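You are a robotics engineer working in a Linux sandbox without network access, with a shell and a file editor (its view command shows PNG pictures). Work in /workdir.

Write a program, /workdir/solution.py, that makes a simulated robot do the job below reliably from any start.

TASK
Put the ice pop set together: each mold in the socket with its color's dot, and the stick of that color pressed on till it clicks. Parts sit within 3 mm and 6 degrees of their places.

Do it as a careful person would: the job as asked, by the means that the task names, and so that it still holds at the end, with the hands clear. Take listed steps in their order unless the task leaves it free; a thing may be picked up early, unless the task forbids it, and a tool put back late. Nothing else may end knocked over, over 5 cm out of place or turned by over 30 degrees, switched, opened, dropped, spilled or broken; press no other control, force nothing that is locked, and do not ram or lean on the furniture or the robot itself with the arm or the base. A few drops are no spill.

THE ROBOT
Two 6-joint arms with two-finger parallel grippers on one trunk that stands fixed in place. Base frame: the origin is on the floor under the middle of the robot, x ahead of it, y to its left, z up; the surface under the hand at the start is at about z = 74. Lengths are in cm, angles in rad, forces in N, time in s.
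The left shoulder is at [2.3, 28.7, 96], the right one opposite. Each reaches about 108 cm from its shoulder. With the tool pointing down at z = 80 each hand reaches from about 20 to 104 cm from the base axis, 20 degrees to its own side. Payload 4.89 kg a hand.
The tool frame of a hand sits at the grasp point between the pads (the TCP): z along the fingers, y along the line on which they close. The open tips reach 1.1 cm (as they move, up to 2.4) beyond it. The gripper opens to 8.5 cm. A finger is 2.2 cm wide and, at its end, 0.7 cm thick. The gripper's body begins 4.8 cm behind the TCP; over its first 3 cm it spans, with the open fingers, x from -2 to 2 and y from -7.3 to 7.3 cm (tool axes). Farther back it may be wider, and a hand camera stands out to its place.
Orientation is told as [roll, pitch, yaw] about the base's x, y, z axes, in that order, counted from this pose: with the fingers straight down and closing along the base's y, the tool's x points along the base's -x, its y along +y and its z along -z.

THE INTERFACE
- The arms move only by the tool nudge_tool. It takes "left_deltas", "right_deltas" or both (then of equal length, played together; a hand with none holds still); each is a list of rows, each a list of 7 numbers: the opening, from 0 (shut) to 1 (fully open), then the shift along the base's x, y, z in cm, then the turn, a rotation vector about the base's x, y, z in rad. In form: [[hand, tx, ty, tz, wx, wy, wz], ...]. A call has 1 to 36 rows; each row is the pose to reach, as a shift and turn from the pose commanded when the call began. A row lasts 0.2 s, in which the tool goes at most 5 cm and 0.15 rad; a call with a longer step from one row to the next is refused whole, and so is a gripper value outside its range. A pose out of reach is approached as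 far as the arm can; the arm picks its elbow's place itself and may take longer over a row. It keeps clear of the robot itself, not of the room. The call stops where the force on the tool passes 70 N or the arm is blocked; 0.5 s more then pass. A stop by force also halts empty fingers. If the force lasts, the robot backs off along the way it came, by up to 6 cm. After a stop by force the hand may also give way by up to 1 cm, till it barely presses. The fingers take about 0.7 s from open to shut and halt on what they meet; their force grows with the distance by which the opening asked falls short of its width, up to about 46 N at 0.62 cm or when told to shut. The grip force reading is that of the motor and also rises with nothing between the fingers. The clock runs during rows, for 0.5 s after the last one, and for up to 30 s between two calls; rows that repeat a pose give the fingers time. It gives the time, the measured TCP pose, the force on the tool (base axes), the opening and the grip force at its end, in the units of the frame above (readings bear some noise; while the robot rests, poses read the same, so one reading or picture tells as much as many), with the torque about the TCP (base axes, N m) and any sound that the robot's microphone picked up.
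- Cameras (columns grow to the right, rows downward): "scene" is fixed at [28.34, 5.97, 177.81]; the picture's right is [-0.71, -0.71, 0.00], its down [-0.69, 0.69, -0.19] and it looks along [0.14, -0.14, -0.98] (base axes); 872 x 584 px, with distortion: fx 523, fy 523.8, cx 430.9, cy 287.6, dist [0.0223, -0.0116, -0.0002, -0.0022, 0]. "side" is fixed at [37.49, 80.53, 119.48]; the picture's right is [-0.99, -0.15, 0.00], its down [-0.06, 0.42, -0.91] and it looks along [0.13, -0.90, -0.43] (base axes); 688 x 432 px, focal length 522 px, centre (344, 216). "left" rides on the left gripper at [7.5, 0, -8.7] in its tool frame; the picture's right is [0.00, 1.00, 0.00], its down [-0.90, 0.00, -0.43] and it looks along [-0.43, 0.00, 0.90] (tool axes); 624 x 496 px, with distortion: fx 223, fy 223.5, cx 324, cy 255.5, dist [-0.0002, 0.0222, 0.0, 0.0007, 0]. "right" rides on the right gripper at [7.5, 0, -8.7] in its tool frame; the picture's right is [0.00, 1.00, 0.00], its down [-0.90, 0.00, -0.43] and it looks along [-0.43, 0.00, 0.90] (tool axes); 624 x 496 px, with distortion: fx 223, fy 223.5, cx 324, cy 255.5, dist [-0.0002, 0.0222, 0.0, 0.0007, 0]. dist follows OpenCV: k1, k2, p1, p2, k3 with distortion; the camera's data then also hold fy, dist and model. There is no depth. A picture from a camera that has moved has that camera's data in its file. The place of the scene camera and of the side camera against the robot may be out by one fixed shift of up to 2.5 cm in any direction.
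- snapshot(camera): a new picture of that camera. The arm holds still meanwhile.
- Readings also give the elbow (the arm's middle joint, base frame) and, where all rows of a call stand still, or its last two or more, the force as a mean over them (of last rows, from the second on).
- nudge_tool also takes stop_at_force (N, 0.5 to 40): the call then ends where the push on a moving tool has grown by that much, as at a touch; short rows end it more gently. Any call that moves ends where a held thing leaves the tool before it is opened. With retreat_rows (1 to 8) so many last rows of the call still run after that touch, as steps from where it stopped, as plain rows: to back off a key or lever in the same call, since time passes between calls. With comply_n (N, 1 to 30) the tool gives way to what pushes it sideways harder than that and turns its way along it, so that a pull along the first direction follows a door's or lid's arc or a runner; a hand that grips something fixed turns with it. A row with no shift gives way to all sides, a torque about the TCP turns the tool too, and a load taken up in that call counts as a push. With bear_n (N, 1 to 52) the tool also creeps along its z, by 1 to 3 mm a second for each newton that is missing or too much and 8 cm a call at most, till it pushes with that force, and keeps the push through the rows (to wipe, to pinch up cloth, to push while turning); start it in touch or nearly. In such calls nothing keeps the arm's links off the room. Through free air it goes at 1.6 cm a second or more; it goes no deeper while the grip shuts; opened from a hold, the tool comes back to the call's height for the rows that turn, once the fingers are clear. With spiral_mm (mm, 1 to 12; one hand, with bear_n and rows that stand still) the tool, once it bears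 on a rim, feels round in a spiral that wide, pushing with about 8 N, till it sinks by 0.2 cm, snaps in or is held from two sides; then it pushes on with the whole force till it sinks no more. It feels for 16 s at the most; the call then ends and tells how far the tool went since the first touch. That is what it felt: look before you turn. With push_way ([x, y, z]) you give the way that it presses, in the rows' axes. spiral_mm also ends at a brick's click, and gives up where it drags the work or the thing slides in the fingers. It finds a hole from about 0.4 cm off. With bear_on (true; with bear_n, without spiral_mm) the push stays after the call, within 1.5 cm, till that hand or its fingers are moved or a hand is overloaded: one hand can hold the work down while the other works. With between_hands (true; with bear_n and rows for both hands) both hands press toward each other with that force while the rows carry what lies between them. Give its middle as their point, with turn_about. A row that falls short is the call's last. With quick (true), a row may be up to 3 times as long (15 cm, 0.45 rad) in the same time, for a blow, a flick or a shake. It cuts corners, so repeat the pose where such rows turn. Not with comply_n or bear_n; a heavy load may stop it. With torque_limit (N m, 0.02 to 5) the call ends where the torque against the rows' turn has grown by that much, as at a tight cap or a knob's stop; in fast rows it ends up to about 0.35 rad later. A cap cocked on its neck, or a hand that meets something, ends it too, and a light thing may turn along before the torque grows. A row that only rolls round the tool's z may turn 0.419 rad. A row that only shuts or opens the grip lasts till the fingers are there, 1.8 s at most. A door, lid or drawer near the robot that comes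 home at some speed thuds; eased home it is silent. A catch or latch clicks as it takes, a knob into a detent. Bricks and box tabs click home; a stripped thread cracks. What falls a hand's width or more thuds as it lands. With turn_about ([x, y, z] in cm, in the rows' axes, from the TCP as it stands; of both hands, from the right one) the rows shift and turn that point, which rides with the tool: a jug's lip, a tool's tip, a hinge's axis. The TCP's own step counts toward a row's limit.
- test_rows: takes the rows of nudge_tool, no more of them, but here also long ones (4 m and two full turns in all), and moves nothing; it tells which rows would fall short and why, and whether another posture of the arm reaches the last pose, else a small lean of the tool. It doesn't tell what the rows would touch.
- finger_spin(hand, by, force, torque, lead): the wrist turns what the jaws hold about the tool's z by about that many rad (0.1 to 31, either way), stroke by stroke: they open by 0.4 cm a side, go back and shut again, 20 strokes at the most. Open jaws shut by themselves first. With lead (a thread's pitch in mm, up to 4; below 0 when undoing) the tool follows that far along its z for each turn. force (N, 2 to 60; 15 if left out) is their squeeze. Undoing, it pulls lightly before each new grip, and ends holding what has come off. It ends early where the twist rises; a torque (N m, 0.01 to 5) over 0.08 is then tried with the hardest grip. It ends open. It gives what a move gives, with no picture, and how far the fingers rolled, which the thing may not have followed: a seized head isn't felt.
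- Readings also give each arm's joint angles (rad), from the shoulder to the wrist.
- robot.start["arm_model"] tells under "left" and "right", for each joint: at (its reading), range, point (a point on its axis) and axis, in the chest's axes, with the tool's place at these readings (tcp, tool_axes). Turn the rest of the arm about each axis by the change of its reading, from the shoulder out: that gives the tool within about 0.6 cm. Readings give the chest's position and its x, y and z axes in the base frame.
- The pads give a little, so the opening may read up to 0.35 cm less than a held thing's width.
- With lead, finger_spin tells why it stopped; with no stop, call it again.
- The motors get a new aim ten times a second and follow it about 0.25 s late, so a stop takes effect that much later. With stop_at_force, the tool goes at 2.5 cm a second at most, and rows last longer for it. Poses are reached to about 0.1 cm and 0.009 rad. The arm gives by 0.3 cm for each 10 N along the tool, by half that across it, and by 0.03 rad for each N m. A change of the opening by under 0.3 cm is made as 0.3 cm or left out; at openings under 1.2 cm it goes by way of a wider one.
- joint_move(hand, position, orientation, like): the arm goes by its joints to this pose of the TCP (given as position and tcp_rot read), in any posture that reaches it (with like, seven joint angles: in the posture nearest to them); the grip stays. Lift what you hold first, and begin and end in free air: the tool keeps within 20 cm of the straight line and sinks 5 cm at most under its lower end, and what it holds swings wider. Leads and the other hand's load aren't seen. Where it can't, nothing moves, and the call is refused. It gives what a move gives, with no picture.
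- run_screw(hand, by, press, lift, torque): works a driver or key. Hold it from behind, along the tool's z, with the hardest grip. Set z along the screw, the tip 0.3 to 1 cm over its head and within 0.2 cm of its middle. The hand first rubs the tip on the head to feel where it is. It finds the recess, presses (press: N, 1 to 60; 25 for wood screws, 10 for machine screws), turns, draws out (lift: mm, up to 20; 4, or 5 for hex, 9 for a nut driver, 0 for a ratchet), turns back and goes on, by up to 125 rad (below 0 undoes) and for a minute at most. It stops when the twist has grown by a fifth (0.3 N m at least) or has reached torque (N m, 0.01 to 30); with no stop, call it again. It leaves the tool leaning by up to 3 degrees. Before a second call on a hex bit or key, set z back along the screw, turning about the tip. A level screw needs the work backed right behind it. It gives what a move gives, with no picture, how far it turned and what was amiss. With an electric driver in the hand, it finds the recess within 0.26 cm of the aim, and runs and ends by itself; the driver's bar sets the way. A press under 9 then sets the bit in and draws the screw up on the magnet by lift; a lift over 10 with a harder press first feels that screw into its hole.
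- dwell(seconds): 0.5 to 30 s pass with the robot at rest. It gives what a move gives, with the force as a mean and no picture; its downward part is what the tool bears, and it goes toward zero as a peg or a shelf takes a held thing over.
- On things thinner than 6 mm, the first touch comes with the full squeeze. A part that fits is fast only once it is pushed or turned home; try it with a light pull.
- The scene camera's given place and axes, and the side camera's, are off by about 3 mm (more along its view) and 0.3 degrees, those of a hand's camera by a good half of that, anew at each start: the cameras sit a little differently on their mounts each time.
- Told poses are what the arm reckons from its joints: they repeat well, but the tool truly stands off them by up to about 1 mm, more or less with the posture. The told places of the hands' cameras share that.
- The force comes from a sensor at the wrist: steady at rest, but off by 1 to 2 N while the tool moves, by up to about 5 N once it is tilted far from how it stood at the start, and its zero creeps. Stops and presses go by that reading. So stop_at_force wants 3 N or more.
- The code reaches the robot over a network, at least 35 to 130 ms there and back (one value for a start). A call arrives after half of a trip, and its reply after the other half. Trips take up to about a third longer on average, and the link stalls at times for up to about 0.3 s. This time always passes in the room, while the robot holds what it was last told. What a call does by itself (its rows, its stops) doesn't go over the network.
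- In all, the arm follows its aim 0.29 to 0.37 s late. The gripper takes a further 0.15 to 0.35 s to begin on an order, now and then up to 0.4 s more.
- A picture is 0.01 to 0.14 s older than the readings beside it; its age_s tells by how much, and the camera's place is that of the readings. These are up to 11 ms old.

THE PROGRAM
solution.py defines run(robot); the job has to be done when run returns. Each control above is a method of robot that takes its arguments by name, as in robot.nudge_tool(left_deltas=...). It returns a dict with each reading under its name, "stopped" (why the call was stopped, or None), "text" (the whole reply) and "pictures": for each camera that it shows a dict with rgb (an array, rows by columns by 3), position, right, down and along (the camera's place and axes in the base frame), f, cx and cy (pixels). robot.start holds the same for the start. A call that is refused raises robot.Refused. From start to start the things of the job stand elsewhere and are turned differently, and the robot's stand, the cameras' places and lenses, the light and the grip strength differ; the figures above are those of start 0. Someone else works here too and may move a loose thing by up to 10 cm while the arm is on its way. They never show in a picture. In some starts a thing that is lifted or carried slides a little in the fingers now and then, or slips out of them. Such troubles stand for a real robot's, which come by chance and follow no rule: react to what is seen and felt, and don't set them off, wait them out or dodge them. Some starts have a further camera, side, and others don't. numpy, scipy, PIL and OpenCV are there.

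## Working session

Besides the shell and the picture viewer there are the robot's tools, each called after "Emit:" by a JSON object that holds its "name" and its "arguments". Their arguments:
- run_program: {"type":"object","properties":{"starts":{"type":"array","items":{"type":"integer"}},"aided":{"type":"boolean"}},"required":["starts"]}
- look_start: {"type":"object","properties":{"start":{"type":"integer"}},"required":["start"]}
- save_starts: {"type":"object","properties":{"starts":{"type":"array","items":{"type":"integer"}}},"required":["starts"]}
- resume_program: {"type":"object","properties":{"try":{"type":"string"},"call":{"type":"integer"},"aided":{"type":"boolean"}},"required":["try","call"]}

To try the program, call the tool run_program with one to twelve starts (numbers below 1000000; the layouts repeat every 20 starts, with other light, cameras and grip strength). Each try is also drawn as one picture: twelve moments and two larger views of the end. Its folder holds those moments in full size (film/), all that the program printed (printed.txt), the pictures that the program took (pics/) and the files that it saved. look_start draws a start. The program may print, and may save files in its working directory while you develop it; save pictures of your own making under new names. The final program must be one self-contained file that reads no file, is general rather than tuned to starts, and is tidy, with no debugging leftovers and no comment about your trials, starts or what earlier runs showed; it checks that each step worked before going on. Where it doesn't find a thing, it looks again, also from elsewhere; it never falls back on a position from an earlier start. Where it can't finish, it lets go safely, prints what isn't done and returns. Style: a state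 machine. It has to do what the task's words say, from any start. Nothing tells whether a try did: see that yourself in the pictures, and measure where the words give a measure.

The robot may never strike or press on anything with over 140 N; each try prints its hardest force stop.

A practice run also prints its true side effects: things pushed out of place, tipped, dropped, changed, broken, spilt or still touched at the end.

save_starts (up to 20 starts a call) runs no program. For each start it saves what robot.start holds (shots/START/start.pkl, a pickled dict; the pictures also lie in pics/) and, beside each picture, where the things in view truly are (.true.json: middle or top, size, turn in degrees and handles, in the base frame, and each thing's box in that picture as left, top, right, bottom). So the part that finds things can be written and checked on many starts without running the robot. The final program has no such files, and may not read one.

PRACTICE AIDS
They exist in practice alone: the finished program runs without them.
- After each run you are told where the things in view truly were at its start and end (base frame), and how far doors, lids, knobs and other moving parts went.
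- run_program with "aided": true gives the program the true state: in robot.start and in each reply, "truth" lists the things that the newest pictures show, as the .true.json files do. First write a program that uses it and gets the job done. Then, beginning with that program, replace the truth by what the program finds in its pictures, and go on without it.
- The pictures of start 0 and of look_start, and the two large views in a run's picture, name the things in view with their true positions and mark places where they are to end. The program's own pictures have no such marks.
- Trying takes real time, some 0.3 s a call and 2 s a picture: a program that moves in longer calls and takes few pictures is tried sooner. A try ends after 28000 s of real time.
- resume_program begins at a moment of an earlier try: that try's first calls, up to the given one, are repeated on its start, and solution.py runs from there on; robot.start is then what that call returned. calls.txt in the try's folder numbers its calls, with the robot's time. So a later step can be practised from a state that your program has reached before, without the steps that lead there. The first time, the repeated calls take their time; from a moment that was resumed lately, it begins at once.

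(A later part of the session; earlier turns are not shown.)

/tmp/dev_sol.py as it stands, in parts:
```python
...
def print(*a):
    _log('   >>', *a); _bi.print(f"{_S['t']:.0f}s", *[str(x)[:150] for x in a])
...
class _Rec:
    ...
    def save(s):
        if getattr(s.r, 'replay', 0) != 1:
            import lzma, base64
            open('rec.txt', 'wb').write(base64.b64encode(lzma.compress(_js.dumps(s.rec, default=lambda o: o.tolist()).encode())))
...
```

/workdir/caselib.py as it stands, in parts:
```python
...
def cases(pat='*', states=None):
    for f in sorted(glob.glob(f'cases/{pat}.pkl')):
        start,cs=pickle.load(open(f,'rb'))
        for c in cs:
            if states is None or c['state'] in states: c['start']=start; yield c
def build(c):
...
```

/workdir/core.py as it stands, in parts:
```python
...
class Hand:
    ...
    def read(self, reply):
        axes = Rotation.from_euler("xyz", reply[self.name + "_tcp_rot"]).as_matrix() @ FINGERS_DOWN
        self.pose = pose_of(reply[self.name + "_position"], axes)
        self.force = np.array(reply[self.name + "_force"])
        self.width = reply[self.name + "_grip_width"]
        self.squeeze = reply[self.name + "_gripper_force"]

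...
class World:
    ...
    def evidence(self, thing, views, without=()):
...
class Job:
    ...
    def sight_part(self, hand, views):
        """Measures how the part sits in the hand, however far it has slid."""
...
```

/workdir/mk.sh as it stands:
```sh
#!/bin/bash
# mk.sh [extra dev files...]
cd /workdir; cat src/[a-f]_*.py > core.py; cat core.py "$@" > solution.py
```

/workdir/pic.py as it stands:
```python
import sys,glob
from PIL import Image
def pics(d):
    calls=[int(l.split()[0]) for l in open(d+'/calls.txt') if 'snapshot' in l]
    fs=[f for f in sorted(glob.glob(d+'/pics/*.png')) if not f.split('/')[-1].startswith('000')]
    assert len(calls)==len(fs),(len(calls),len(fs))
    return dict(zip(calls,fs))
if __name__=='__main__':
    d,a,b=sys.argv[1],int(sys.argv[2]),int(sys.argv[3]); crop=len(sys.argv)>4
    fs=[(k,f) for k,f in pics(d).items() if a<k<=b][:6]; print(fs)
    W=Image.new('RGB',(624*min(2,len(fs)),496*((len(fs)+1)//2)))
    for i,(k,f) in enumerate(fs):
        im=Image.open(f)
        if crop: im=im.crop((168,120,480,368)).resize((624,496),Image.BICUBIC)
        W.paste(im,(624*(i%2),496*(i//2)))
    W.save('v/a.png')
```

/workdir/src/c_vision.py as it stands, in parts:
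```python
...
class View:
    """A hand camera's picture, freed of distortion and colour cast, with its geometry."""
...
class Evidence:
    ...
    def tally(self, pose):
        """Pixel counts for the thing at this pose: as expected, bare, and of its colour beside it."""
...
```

```bash
cd /workdir && python3 e8.py 016_start12:167 016_start9:217 017_start103:178 017_start102:219 | grep -v "^  0.55" && cp v/a.png v/b.png && python3 pic.py runs/019_start111 188 190 crop
```

```text
016_start12:167 {'name': 'green ice pop stick', 'centre': [58.5, -4.0, 95.2], 'yaw': 172.0, 'tilt': 0} 1.2
  0 0 start [2563.   74.  316.] fit [2537.    0.  359.] 0.124 [-0.07 -0.03  2.81] [-0. -0.]
  0 1.0 start [2382.  240.  504.] fit [2537.    0.  359.] 0.124 [-0.07 -0.03  2.81] [-0. -0.]
016_start9:217 {'name': 'yellow ice pop stick', 'centre': [52.0, 3.1, 93.4], 'yaw': 88.0, 'tilt': 0} 1.2
  0 0 start [2539.   24.  345.] fit [2531.    0.  351.] 0.122 [ 0.01 -0.08  2.87] [-2.02 -0.03]
  0 1.0 start [2521.  165.  392.] fit [2540.    0.  347.] 0.12 [ 0.01 -0.08  2.88] [-1.91 -0.03]
017_start103:178 None 1.21
  0 0 start [2310.  177.  230.] fit [2620.  198.    0.] 0.07 [ 0.26 -0.01  3.27] [-1.21  0.05]
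  0 1.0 start [2424.  190.  146.] fit [2620.  198.    0.] 0.07 [ 0.26 -0.01  3.27] [-1.21  0.05]
017_start102:219 None 1.2
  0 0 start [2303.   40.   62.] fit [2393.    0.   12.] 0.005 [ 0.15 -0.05  2.19] [-0.15  0.02]
  0 1.0 start [2215.  241.  122.] fit [2393.    0.   12.] 0.005 [ 0.15 -0.05  2.19] [-0.15  0.02]
[(189, 'runs/019_start111/pics/222_right.png'), (190, 'runs/019_start111/pics/223_left.png')]
```

View /workdir/v/b.png

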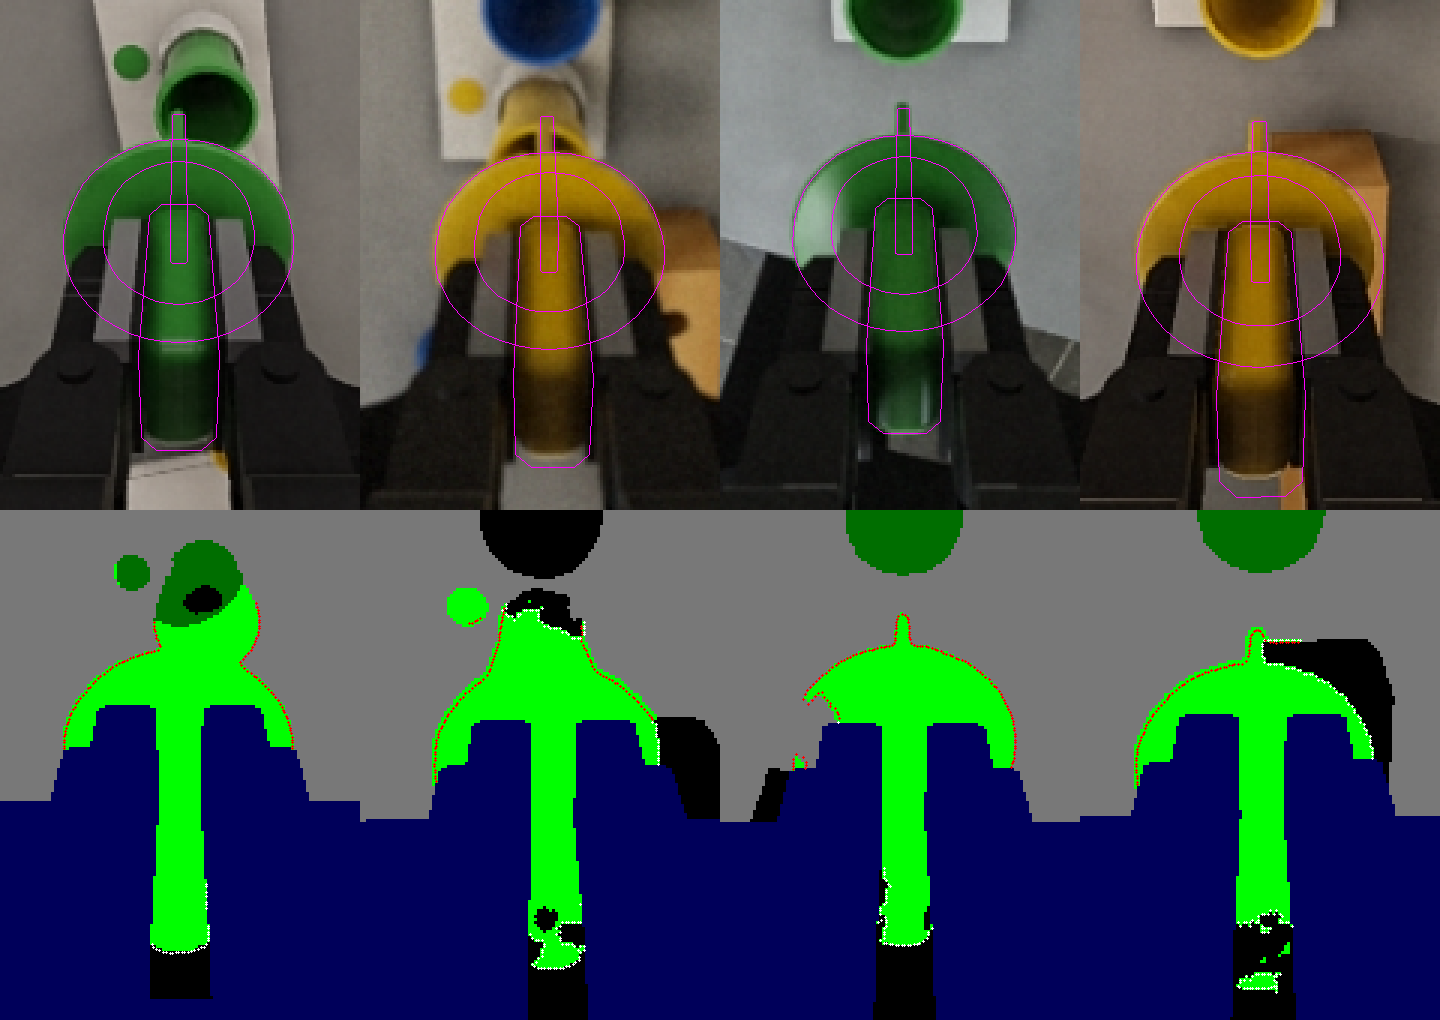

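View /workdir/v/a.png

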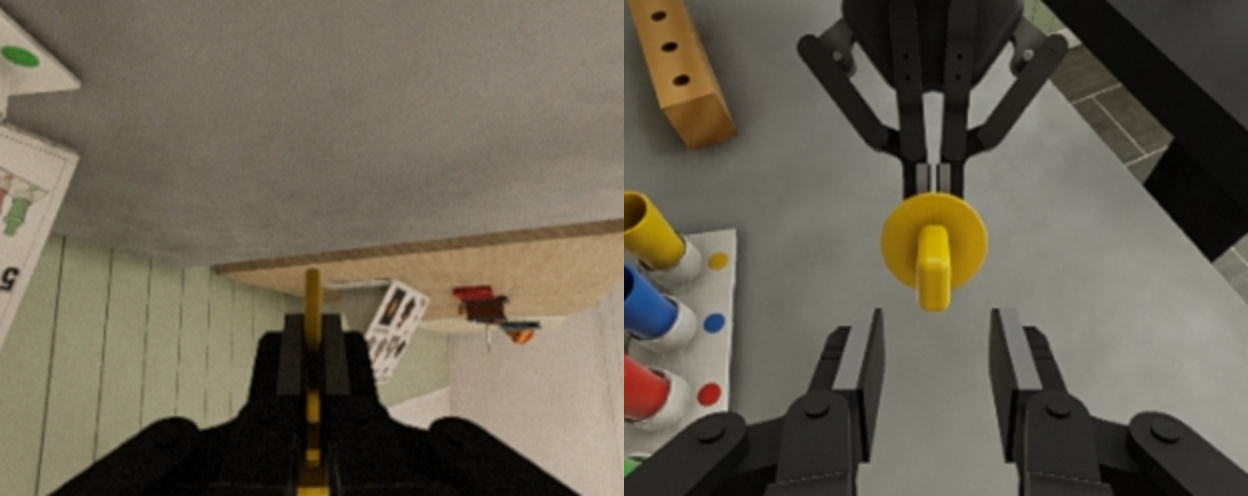

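```bash
cd /workdir && cat > e12.py <<'E'
from caselib import *
import cv2
cs=list(cases('*',('hand_over',))); pairs=[(a,b) for a,b in zip(cs,cs[1:]) if b['call']==a['call']+1 and a['run']==b['run']]
tiles=[]
for a,b in pairs:
    if 'yellow' not in a['part']: continue
    j,h,v1=build(a); p=h.part
    v2=C.View({**b['pic'],'rgb':np.array(Image.open(b['file']).convert('RGB'))},h.other)
    j.sight_part(h,[v1,v2]); ev=j.world.evidence(p,[v1,v2]); t=[e.tally(p.pose) for e in ev]
    print(a['run'][5:],a['call'],t[0],t[1],'yellow px in giver view',ev[0].stray.sum())
    if t[0][1:].sum()>100:
        im=np.array(Image.open(a['file']).convert('RGB')); m=im.copy(); m[ev[0].own]=(255,0,255); m[v1.blind]//=3
        tiles.append(np.hstack([im,m]))
Image.fromarray(np.vstack(tiles[:2])).save('v/a.png')
E
python3 e12.py
```

```text
011_start12 180 [4420.    1.    2.] [1566.    0.   33.] yellow px in giver view 4581
011_start16 205 [4012.    0.  105.] [1656.    0.   70.] yellow px in giver view 2958
011_start17 202 [5664.    1.   42.] [1126.    0.  131.] yellow px in giver view 5945
011_start19 245 [4128.    5.    6.] [735.   3.  86.] yellow px in giver view 4297
011_start37 194 [5912.    0.  196.] [1057.    0.  202.] yellow px in giver view 6438
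011_start43 112 [7219.   30.    1.] [2188.    3.    6.] yellow px in giver view 7292
011_start43 239 [4183.    4.    4.] [1694.    0.   15.] yellow px in giver view 4377
012_start0 189 [3849.    2.   51.] [1458.    7.   44.] yellow px in giver view 4087
012_start16 186 [3988.    1.  108.] [1630.    0.   50.] yellow px in giver view 2974
012_start17 189 [5599.    0.  100.] [1074.    0.  204.] yellow px in giver view 6002
012_start19 196 [3953.    8.    4.] [813.   1.  63.] yellow px in giver view 4110
016_start12 201 [4436.    1.    9.] [1543.    0.   45.] yellow px in giver view 4633
016_start2 217 [3974.    3.    9.] [1662.    0.   18.] yellow px in giver view 4162
016_start5 208 [3770.    0.   65.] [1585.    0.   56.] yellow px in giver view 3103
016_start9 206 [312.   0.  25.] [955.   0.  39.] yellow px in giver view 441
017_start100 191 [3922.    2.  116.] [1488.    1.   42.] yellow px in giver view 4289
017_start101 191 [3669.    0.  110.] [677.   1.  44.] yellow px in giver view 4083
017_start102 207 [3779.    1.   19.] [1389.    9.   83.] yellow px in giver view 3995
017_start103 203 [4098.    3.   70.] [1413.    1.   34.] yellow px in giver view 4402
017_start104 195 [3910.    0.   98.] [1591.    0.  153.] yellow px in giver view 4302
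017_start105 221 [4003.    1.   28.] [1539.    0.   31.] yellow px in giver view 3217
017_start106 189 [3538.    0.  134.] [1687.    0.   81.] yellow px in giver view 3878
017_start107 196 [3494.    0.    8.] [1504.    0.    0.] yellow px in giver view 3703
017_start108 190 [4326.    4.   11.] [1507.    0.   67.] yellow px in giver view 4521
017_start109 204 [338.   0.   3.] [1155.    0.   32.] yellow px in giver view 372
018_start15 204 [3898.    5.   59.] [1418.    0.   49.] yellow px in giver view 4254
018_start3 208 [4135.    0.   33.] [1522.    5.  153.] yellow px in giver view 4377
019_start110 213 [3946.    1.  105.] [1513.    0.   95.] yellow px in giver view 4283
019_start111 189 [309.   0. 308.] [1501.    0.    7.] yellow px in giver view 654
019_start112 186 [3516.    1.  106.] [1604.    0.   87.] yellow px in giver view 3908
019_start113 187 [3889.    0.  110.] [1505.   11.   83.] yellow px in giver view 4117
019_start115 187 [3764.    9.   20.] [1644.    6.   42.] yellow px in giver view 4033
019_start116 218 [3994.    0.  121.] [1490.    0.   51.] yellow px in giver view 2973
019_start117 188 [5833.   26.   67.] [1144.    0.   99.] yellow px in giver view 6128
019_start118 199 [4061.    0.   44.] [1599.    0.   71.] yellow px in giver view 4518
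019_start119 199 [3954.   14.   83.] [1601.   12.   48.] yellow px in giver view 4253
021_start200 196 [2736.    4.    5.] [1500.    0.  131.] yellow px in giver view 2917
021_start207 249 [3402.    0.   45.] [1538.    0.    5.] yellow px in giver view 3778
```

View /workdir/v/a.png

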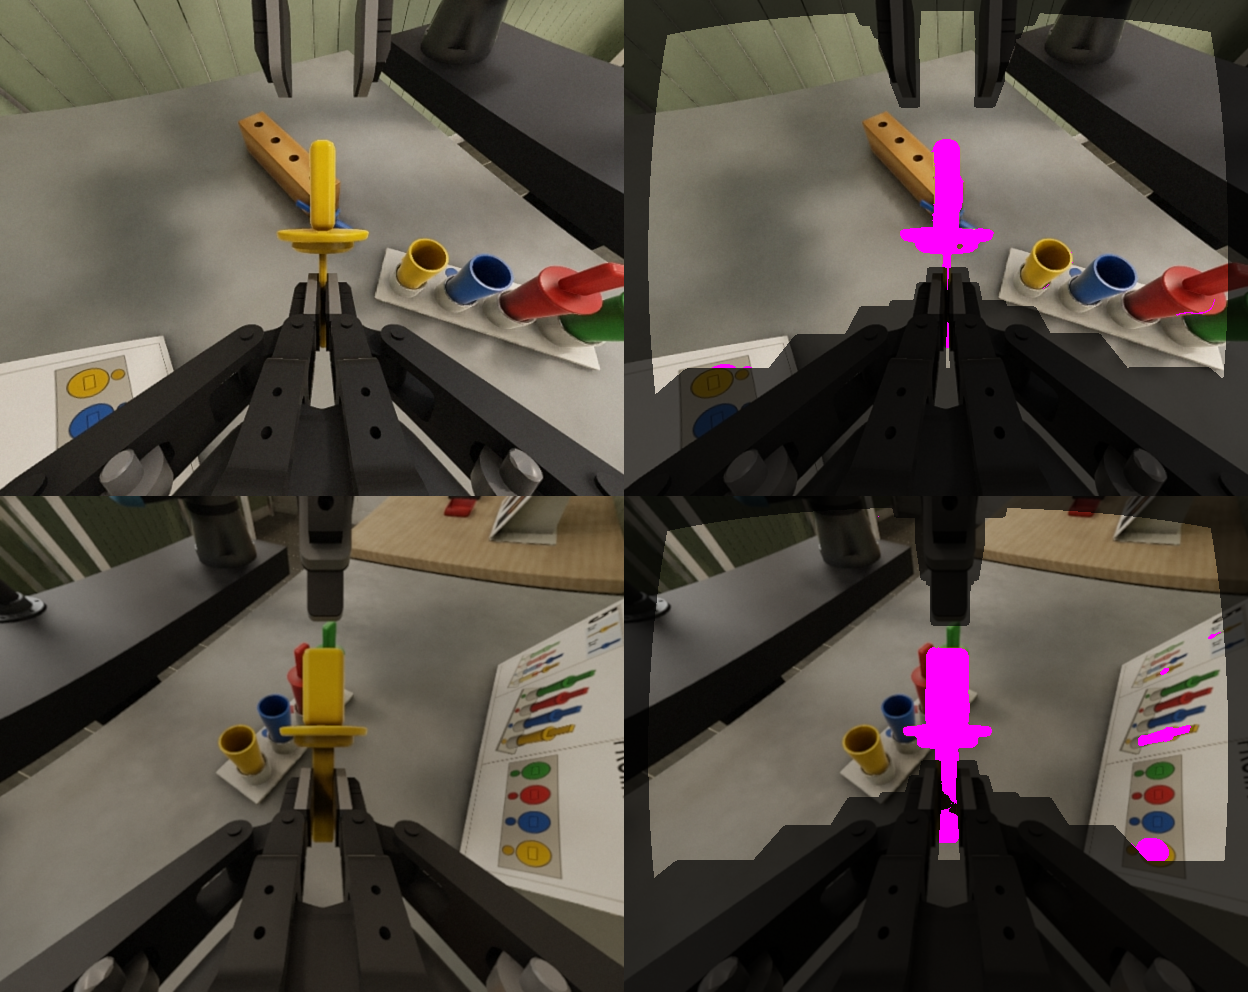

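```bash
cd /workdir && ./mk.sh && cmp core.py solution.py && python3 -c "import solution" && awk 'length>120' solution.py | wc -l && rm -rf src_v4 && cp -r src src_v4 && diff -r src_v3 src | grep -c '^>'
```

```text
0
9
```

Emit:
{"name": "run_program", "arguments": {"starts": [310,311,312,313,314,315,316,317,318,319]}}

```text
start 310: the program ran to its end; ended at 391 s after 247 calls; force stops 0; side effects: none; picture: runs/023_start310/film.png
truly, at the start (base frame, cm): ice pop stand middle [53.7, 22.6, 75.8], turned 168.0 degrees; red ice pop mold middle [76.4, 6.3, 78.2], turned 126.0 degrees; yellow ice pop mold middle [56.1, 37.5, 78.2], turned -103.0 degrees; green ice pop mold middle [79.5, 54.9, 78.2], turned -54.0 degrees; blue ice pop mold middle [62.3, 47.5, 78.2], turned -48.0 degrees; yellow ice pop stick middle [68.0, 6.4, 76.6], turned -85.0 degrees; green ice pop stick middle [78.0, -25.7, 76.6], turned -170.0 degrees; red ice pop stick middle [41.2, 0.7, 76.6], turned 151.0 degrees; blue ice pop stick middle [71.5, -10.1, 76.6], turned -156.0 degrees; drying block middle [63.0, -14.0, 77.0], turned -90.0 degrees; ice pop leaflet middle [92.4, 6.3, 87.3], turned -94.0 degrees
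truly, at the end (base frame, cm): ice pop stand middle [53.7, 22.6, 75.8], turned 168.0 degrees; red ice pop mold middle [56.6, 21.0, 79.0], turned 19.0 degrees; yellow ice pop mold middle [44.4, 23.6, 79.0], turned -117.0 degrees; green ice pop mold middle [62.8, 19.9, 79.0], turned -47.0 degrees; blue ice pop mold middle [50.6, 22.4, 79.0], turned -74.0 degrees; yellow ice pop stick middle [44.4, 23.6, 82.6], turned -11.0 degrees; green ice pop stick middle [62.8, 19.9, 82.6], turned 169.0 degrees; red ice pop stick middle [56.6, 21.0, 82.6], turned 169.0 degrees; blue ice pop stick middle [50.6, 22.4, 82.6], turned 168.0 degrees; drying block middle [63.0, -14.0, 77.0], turned -90.0 degrees
The ice pop set is put together.

start 311: the program ran to its end; ended at 414 s after 259 calls; force stops 0; side effects: none; picture: runs/023_start311/film.png
truly, at the start (base frame, cm): ice pop stand middle [71.4, 0.9, 75.8], turned -107.0 degrees; red ice pop mold middle [75.0, 28.5, 78.2], turned -177.0 degrees; yellow ice pop mold middle [66.3, 23.1, 78.2], turned -164.0 degrees; green ice pop mold middle [53.6, 17.2, 78.2], turned -120.0 degrees; blue ice pop mold middle [61.9, 30.9, 78.2], turned -34.0 degrees; yellow ice pop stick middle [74.9, -48.8, 76.6], turned -18.0 degrees; green ice pop stick middle [53.9, -7.2, 76.6], turned 54.0 degrees; red ice pop stick middle [41.4, -27.0, 76.6], turned 89.0 degrees; blue ice pop stick middle [81.7, -38.1, 76.6], turned -91.0 degrees; drying block middle [63.0, -34.0, 77.0], turned -90.0 degrees
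truly, at the end (base frame, cm): ice pop stand middle [71.5, 0.9, 75.8], turned -107.0 degrees; red ice pop mold middle [73.1, 3.8, 79.0], turned -102.0 degrees; yellow ice pop mold middle [69.5, -8.4, 79.0], turned 14.0 degrees; green ice pop mold middle [75.0, 9.6, 79.0], turned -123.0 degrees; blue ice pop mold middle [71.3, -2.4, 79.0], turned -65.0 degrees; yellow ice pop stick middle [69.5, -8.4, 82.6], turned 73.0 degrees; green ice pop stick middle [75.0, 9.6, 82.6], turned -107.0 degrees; red ice pop stick middle [73.1, 3.8, 82.6], turned -107.0 degrees; blue ice pop stick middle [71.3, -2.4, 82.6], turned 73.0 degrees; drying block middle [63.0, -34.0, 77.0], turned -90.0 degrees; ice pop leaflet middle [92.4, 1.6, 87.3], turned -85.0 degrees
The ice pop set is put together.

start 312: the program ran to its end; ended at 395 s after 274 calls; force stops 0; side effects: none; picture: runs/023_start312/film.png
truly, at the start (base frame, cm): ice pop stand middle [70.1, -4.1, 75.8], turned -1.0 degrees; red ice pop mold middle [56.2, 13.9, 78.2], turned -79.0 degrees; yellow ice pop mold middle [77.0, 37.6, 78.2], turned 146.0 degrees; green ice pop mold middle [59.6, 27.2, 78.2], turned 96.0 degrees; blue ice pop mold middle [69.0, 16.4, 78.2], turned -170.0 degrees; yellow ice pop stick middle [55.4, -26.2, 76.5], turned 102.0 degrees; green ice pop stick middle [85.6, -14.8, 76.4], turned 114.0 degrees; red ice pop stick middle [68.7, -21.5, 79.9], turned -11.0 degrees; blue ice pop stick middle [85.2, -26.2, 76.6], turned 95.0 degrees; drying block middle [69.7, -33.7, 77.0], turned -89.0 degrees
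truly, at the end (base frame, cm): ice pop stand middle [70.1, -4.1, 75.8], turned -1.0 degrees; red ice pop mold middle [67.2, -3.4, 79.0], turned -114.0 degrees; yellow ice pop mold middle [79.6, -3.4, 79.0], turned 119.0 degrees; green ice pop mold middle [60.9, -3.2, 79.0], turned 100.0 degrees; blue ice pop mold middle [73.4, -3.3, 79.0], turned 176.0 degrees; yellow ice pop stick middle [79.6, -3.4, 82.6], turned 179.0 degrees; green ice pop stick middle [60.9, -3.2, 82.6], turned 179.0 degrees; red ice pop stick middle [67.2, -3.4, 82.6], turned 0.0 degrees; blue ice pop stick middle [73.4, -3.3, 82.6], turned 179.0 degrees; drying block middle [69.7, -33.7, 77.0], turned -89.0 degrees
pick: the red mold slipped out of the left hand
The ice pop set is put together.

start 313: the program ran to its end; ended at 400 s after 281 calls; force stops 0; side effects: none; picture: runs/023_start313/film.png
truly, at the start (base frame, cm): ice pop stand middle [35.4, -4.8, 75.8], turned -97.0 degrees; red ice pop mold middle [49.6, 11.9, 78.2], turned 33.0 degrees; yellow ice pop mold middle [79.8, 37.1, 78.2], turned -7.0 degrees; green ice pop mold middle [38.3, 37.0, 78.2], turned 37.0 degrees; blue ice pop mold middle [59.2, 33.8, 78.2], turned 113.0 degrees; yellow ice pop stick middle [61.3, 18.2, 76.6], turned 174.0 degrees; green ice pop stick middle [67.4, -13.1, 76.6], turned 78.0 degrees; red ice pop stick middle [60.7, 8.0, 76.6], turned 72.0 degrees; blue ice pop stick middle [42.1, -34.4, 76.6], turned 157.0 degrees; drying block middle [58.0, -14.0, 77.0], turned -90.0 degrees; ice pop leaflet middle [86.6, 9.1, 87.3], turned -97.0 degrees
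truly, at the end (base frame, cm): ice pop stand middle [35.4, -4.8, 75.8], turned -97.0 degrees; red ice pop mold middle [36.6, -1.8, 79.0], turned 130.0 degrees; yellow ice pop mold middle [35.2, -14.2, 79.0], turned -84.0 degrees; green ice pop mold middle [37.3, 4.4, 79.0], turned 62.0 degrees; blue ice pop mold middle [35.9, -7.9, 79.0], turned 158.0 degrees; yellow ice pop stick middle [35.2, -14.2, 82.6], turned 83.0 degrees; green ice pop stick middle [37.3, 4.4, 82.6], turned -97.0 degrees; red ice pop stick middle [36.6, -1.8, 82.6], turned -96.0 degrees; blue ice pop stick middle [35.9, -7.9, 82.6], turned 83.0 degrees; drying block middle [58.0, -14.0, 77.0], turned -90.0 degrees
carry: the blue mold slipped out of the left hand
The ice pop set is put together.

start 314: the program ran to its end; ended at 386 s after 251 calls; force stops 0; side effects: none; picture: runs/023_start314/film.png
truly, at the start (base frame, cm): ice pop stand middle [39.0, -13.4, 75.8], turned 121.0 degrees; red ice pop mold middle [58.8, 23.8, 78.2], turned 138.0 degrees; yellow ice pop mold middle [57.5, 31.5, 78.2], turned -119.0 degrees; green ice pop mold middle [49.8, 10.3, 78.2], turned 179.0 degrees; blue ice pop mold middle [43.5, 7.3, 78.2], turned -23.0 degrees; yellow ice pop stick middle [61.5, -21.0, 79.8], turned -102.0 degrees; green ice pop stick middle [55.9, -4.3, 76.6], turned -135.0 degrees; red ice pop stick middle [67.3, -18.7, 76.6], turned -118.0 degrees; blue ice pop stick middle [69.0, -30.4, 76.6], turned -17.0 degrees; drying block middle [58.0, -29.0, 77.0], turned -90.0 degrees; ice pop leaflet middle [88.1, 6.3, 87.3], turned -79.0 degrees
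truly, at the end (base frame, cm): ice pop stand middle [39.0, -13.4, 75.8], turned 121.0 degrees; red ice pop mold middle [40.0, -16.5, 79.0], turned 76.0 degrees; yellow ice pop mold middle [33.5, -5.8, 79.0], turned -177.0 degrees; green ice pop mold middle [43.2, -21.9, 79.0], turned 146.0 degrees; blue ice pop mold middle [36.6, -11.2, 79.0], turned -57.0 degrees; yellow ice pop stick middle [33.5, -5.8, 82.6], turned -59.0 degrees; green ice pop stick middle [43.2, -21.9, 82.6], turned 121.0 degrees; red ice pop stick middle [40.0, -16.5, 82.6], turned 121.0 degrees; blue ice pop stick middle [36.6, -11.2, 82.6], turned 121.0 degrees; drying block middle [58.0, -29.0, 77.0], turned -90.0 degrees
The ice pop set is put together.

start 315: the program ran to its end; ended at 486 s after 315 calls; force stops 0; side effects: none; picture: runs/023_start315/film.png
truly, at the start (base frame, cm): ice pop stand middle [40.7, 14.1, 75.8], turned 163.0 degrees; red ice pop mold middle [51.1, 26.3, 78.2], turned -5.0 degrees; yellow ice pop mold middle [68.2, 22.2, 78.2], turned -48.0 degrees; green ice pop mold middle [67.8, 33.3, 78.2], turned -123.0 degrees; blue ice pop mold middle [62.4, 11.6, 78.2], turned 80.0 degrees; yellow ice pop stick middle [59.1, -42.3, 76.6], turned -138.0 degrees; green ice pop stick middle [43.0, -18.7, 76.6], turned -120.0 degrees; red ice pop stick middle [67.6, -2.1, 76.6], turned -95.0 degrees; blue ice pop stick middle [46.5, -0.5, 76.6], turned -9.0 degrees; drying block middle [58.0, -19.0, 77.0], turned -90.0 degrees
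truly, at the end (base frame, cm): ice pop stand middle [40.7, 14.1, 75.8], turned 163.0 degrees; red ice pop mold middle [43.5, 12.4, 79.0], turned -60.0 degrees; yellow ice pop mold middle [31.6, 15.9, 79.0], turned -31.0 degrees; green ice pop mold middle [49.5, 10.6, 79.0], turned 83.0 degrees; blue ice pop mold middle [37.5, 14.3, 79.0], turned 65.0 degrees; yellow ice pop stick middle [31.6, 15.9, 82.6], turned 163.0 degrees; green ice pop stick middle [49.5, 10.6, 82.6], turned 163.0 degrees; red ice pop stick middle [43.5, 12.4, 82.6], turned 163.0 degrees; blue ice pop stick middle [37.5, 14.3, 82.6], turned 163.0 degrees; drying block middle [58.0, -19.0, 77.0], turned -90.0 degrees
pick: the red mold slipped out of the left hand
pick: the green mold slipped out of the left hand
The ice pop set is put together.

start 316: the program ran to its end; ended at 451 s after 288 calls; force stops 0; side effects: none; picture: runs/023_start316/film.png
truly, at the start (base frame, cm): ice pop stand middle [40.4, 5.9, 75.8], turned -45.0 degrees; red ice pop mold middle [48.0, 39.3, 78.2], turned 137.0 degrees; yellow ice pop mold middle [62.1, 24.7, 78.2], turned -179.0 degrees; green ice pop mold middle [64.9, 34.4, 78.2], turned -107.0 degrees; blue ice pop mold middle [44.9, 28.3, 78.2], turned 15.0 degrees; yellow ice pop stick middle [60.7, 6.7, 76.6], turned 179.0 degrees; green ice pop stick middle [68.4, -13.9, 76.6], turned 152.0 degrees; red ice pop stick middle [61.5, -3.7, 76.6], turned 13.0 degrees; blue ice pop stick middle [53.0, -13.6, 76.6], turned 128.0 degrees; drying block middle [53.9, -27.4, 77.0], turned -78.0 degrees; ice pop leaflet middle [85.8, 14.2, 87.3], turned -82.0 degrees
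truly, at the end (base frame, cm): ice pop stand middle [40.4, 5.9, 75.8], turned -45.0 degrees; red ice pop mold middle [38.7, 8.8, 79.0], turned 79.0 degrees; yellow ice pop mold middle [47.6, -0.2, 79.0], turned 139.0 degrees; green ice pop mold middle [34.2, 13.1, 79.0], turned -165.0 degrees; blue ice pop mold middle [43.2, 4.2, 79.0], turned -8.0 degrees; yellow ice pop stick middle [47.6, -0.2, 82.6], turned 135.0 degrees; green ice pop stick middle [34.2, 13.1, 82.6], turned -45.0 degrees; red ice pop stick middle [38.7, 8.8, 82.6], turned -46.0 degrees; blue ice pop stick middle [43.2, 4.2, 82.6], turned 135.0 degrees; drying block middle [53.9, -27.4, 77.0], turned -78.0 degrees
The ice pop set is put together.

start 317: the program ran to its end; ended at 380 s after 256 calls; force stops 0; side effects: none; picture: runs/023_start317/film.png
truly, at the start (base frame, cm): ice pop stand middle [48.2, 2.3, 75.8], turned -99.0 degrees; red ice pop mold middle [68.2, -9.7, 78.2], turned -169.0 degrees; yellow ice pop mold middle [66.2, 26.1, 78.2], turned -178.0 degrees; green ice pop mold middle [71.2, 10.7, 78.2], turned -148.0 degrees; blue ice pop mold middle [41.6, 21.8, 78.2], turned -33.0 degrees; yellow ice pop stick middle [70.7, -32.5, 76.6], turned -44.0 degrees; green ice pop stick middle [66.3, 1.0, 76.6], turned 39.0 degrees; red ice pop stick middle [46.8, -19.3, 76.6], turned 51.0 degrees; blue ice pop stick middle [47.8, -43.0, 76.6], turned -100.0 degrees; drying block middle [63.0, -30.9, 77.0], turned -89.0 degrees; ice pop leaflet middle [86.2, 13.1, 87.3], turned -92.0 degrees
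truly, at the end (base frame, cm): ice pop stand middle [48.2, 2.3, 75.8], turned -99.0 degrees; red ice pop mold middle [49.5, 5.3, 79.0], turned -178.0 degrees; yellow ice pop mold middle [47.6, -7.1, 79.0], turned -24.0 degrees; green ice pop mold middle [50.5, 11.5, 79.0], turned -40.0 degrees; blue ice pop mold middle [48.6, -1.0, 79.0], turned -56.0 degrees; yellow ice pop stick middle [47.6, -7.1, 82.6], turned -99.0 degrees; green ice pop stick middle [50.5, 11.5, 82.6], turned -99.0 degrees; red ice pop stick middle [49.5, 5.3, 82.6], turned -99.0 degrees; blue ice pop stick middle [48.6, -1.0, 82.6], turned 81.0 degrees; drying block middle [63.0, -30.9, 77.0], turned -89.0 degrees; ice pop leaflet middle [86.2, 13.1, 87.3], turned -92.0 degrees
The ice pop set is put together.

start 318: the program ran to its end; ended at 536 s after 349 calls; force stops 0; side effects: none; picture: runs/023_start318/film.png
truly, at the start (base frame, cm): ice pop stand middle [47.1, 13.0, 75.8], turned -30.0 degrees; red ice pop mold middle [45.3, 26.9, 78.2], turned 89.0 degrees; yellow ice pop mold middle [49.1, 37.6, 78.2], turned 166.0 degrees; green ice pop mold middle [66.2, 2.4, 78.2], turned 169.0 degrees; blue ice pop mold middle [59.7, 33.5, 78.2], turned -132.0 degrees; yellow ice pop stick middle [50.3, -9.1, 76.6], turned -97.0 degrees; green ice pop stick middle [70.6, -15.1, 76.6], turned -43.0 degrees; red ice pop stick middle [50.3, -37.2, 76.6], turned 35.0 degrees; blue ice pop stick middle [33.4, -17.3, 76.6], turned 101.0 degrees; drying block middle [58.0, -24.0, 77.0], turned -90.0 degrees; ice pop leaflet middle [87.6, 9.2, 87.3], turned -90.0 degrees
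truly, at the end (base frame, cm): ice pop stand middle [47.1, 13.0, 75.8], turned -30.0 degrees; red ice pop mold middle [44.7, 15.2, 79.0], turned 72.0 degrees; yellow ice pop mold middle [55.6, 9.0, 79.0], turned -24.0 degrees; green ice pop mold middle [39.3, 18.4, 79.0], turned 165.0 degrees; blue ice pop mold middle [50.2, 12.1, 79.0], turned -145.0 degrees; yellow ice pop stick middle [55.6, 9.0, 82.6], turned 150.0 degrees; green ice pop stick middle [39.3, 18.4, 82.6], turned 150.0 degrees; red ice pop stick middle [44.7, 15.2, 82.6], turned 150.0 degrees; blue ice pop stick middle [50.2, 12.1, 82.6], turned 150.0 degrees; drying block middle [58.0, -24.0, 77.0], turned -90.0 degrees
carry: the yellow mold slipped out of the left hand
hand_over: the green stick slipped out of the right hand
The ice pop set is put together.

start 319: the program ran to its end; ended at 398 s after 259 calls; force stops 0; side effects: none; picture: runs/023_start319/film.png
truly, at the start (base frame, cm): ice pop stand middle [65.3, 4.2, 75.8], turned -88.0 degrees; red ice pop mold middle [53.1, 0.7, 78.2], turned 108.0 degrees; yellow ice pop mold middle [43.4, 4.5, 78.2], turned 131.0 degrees; green ice pop mold middle [78.2, 11.8, 78.2], turned -130.0 degrees; blue ice pop mold middle [74.6, -0.5, 78.2], turned 4.0 degrees; yellow ice pop stick middle [80.7, -16.0, 76.6], turned -86.0 degrees; green ice pop stick middle [50.2, -14.5, 76.6], turned 149.0 degrees; red ice pop stick middle [56.7, -33.9, 76.6], turned -71.0 degrees; blue ice pop stick middle [88.8, -37.9, 76.6], turned -72.0 degrees; drying block middle [68.0, -29.0, 77.0], turned -90.0 degrees
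truly, at the end (base frame, cm): ice pop stand middle [65.3, 4.2, 75.8], turned -88.0 degrees; red ice pop mold middle [66.0, 7.5, 79.0], turned 78.0 degrees; yellow ice pop mold middle [66.5, -5.1, 79.0], turned -40.0 degrees; green ice pop mold middle [65.7, 13.7, 79.0], turned -18.0 degrees; blue ice pop mold middle [66.2, 1.1, 79.0], turned -5.0 degrees; yellow ice pop stick middle [66.5, -5.1, 82.6], turned 92.0 degrees; green ice pop stick middle [65.7, 13.7, 82.6], turned -88.0 degrees; red ice pop stick middle [66.0, 7.5, 82.6], turned -88.0 degrees; blue ice pop stick middle [66.2, 1.1, 82.6], turned 92.0 degrees; drying block middle [68.0, -29.0, 77.0], turned -90.0 degrees
The ice pop set is put together.
```

```bash
cd /workdir && cat > measure.py <<'E'
import sys, numpy as np
# rows: start, stand x y yaw, then green, red, blue, yellow: x y stick-yaw
def measure(text):
    for line in text.strip().split('\n'):
        v=[float(x) for x in line.split()]; x,y,a=v[1:4]; c,s=np.cos(np.radians(a)),np.sin(np.radians(a)); d=[];t=[]
        for k in range(4):
            px,py,pa=v[4+3*k:7+3*k]; lx=(k-1.5)*6.24
            d.append(np.hypot(px-(x+c*lx-s*0.8),py-(y+s*lx+c*0.8))); t.append(abs((pa-a+90)%180-90))
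        print(int(v[0]),'off mm',np.round(np.array(d)*10,1),'turn deg',t)
measure(sys.stdin.read())
E
python3 measure.py <<'E'
310 53.7 22.6 168 62.8 19.9 169 56.6 21.0 169 50.6 22.4 168 44.4 23.6 -11
311 71.5 0.9 -107 75.0 9.6 -107 73.1 3.8 -107 71.3 -2.4 73 69.5 -8.4 73
312 70.1 -4.1 -1 60.9 -3.2 179 67.2 -3.4 0 73.4 -3.3 179 79.6 -3.4 179
313 35.4 -4.8 -97 37.3 4.4 -97 36.6 -1.8 -96 35.9 -7.9 83 35.2 -14.2 83
314 39.0 -13.4 121 43.2 -21.9 121 40.0 -16.5 121 36.6 -11.2 121 33.5 -5.8 -59
315 40.7 14.1 163 49.5 10.6 163 43.5 12.4 163 37.5 14.3 163 31.6 15.9 163
316 40.4 5.9 -45 34.2 13.1 -45 38.7 8.8 -46 43.2 4.2 135 47.6 -0.2 135
317 48.2 2.3 -99 50.5 11.5 -99 49.5 5.3 -99 48.6 -1.0 81 47.6 -7.1 -99
318 47.1 13.0 -30 39.3 18.4 150 44.7 15.2 150 50.2 12.1 150 55.6 9.0 150
319 65.3 4.2 -88 65.7 13.7 -88 66.0 7.5 -88 66.2 1.1 92 66.5 -5.1 92
E
```

```text
310 off mm [1.1 1.7 1.4 1.6] turn deg [1.0, 1.0, 0.0, 1.0]
311 off mm [0.2 1.7 1.  1.2] turn deg [0.0, 0.0, 0.0, 0.0]
312 off mm [1.6 2.6 1.8 1.4] turn deg [0.0, 1.0, 0.0, 0.0]
313 off mm [0.4 0.3 1.3 1.5] turn deg [0.0, 1.0, 0.0, 0.0]
314 off mm [0.9 0.8 1.2 0.1] turn deg [0.0, 0.0, 0.0, 0.0]
315 off mm [0.8 0.6 0.6 1.9] turn deg [0.0, 0.0, 0.0, 0.0]
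316 off mm [1.5 1.4 0.7 0.5] turn deg [0.0, 1.0, 0.0, 0.0]
317 off mm [0.9 0.5 1.4 0.8] turn deg [0.0, 0.0, 0.0, 0.0]
318 off mm [1.  1.1 0.3 0.1] turn deg [0.0, 0.0, 0.0, 0.0]
319 off mm [1.4 1.5 0.1 0.8] turn deg [0.0, 0.0, 0.0, 0.0]
```

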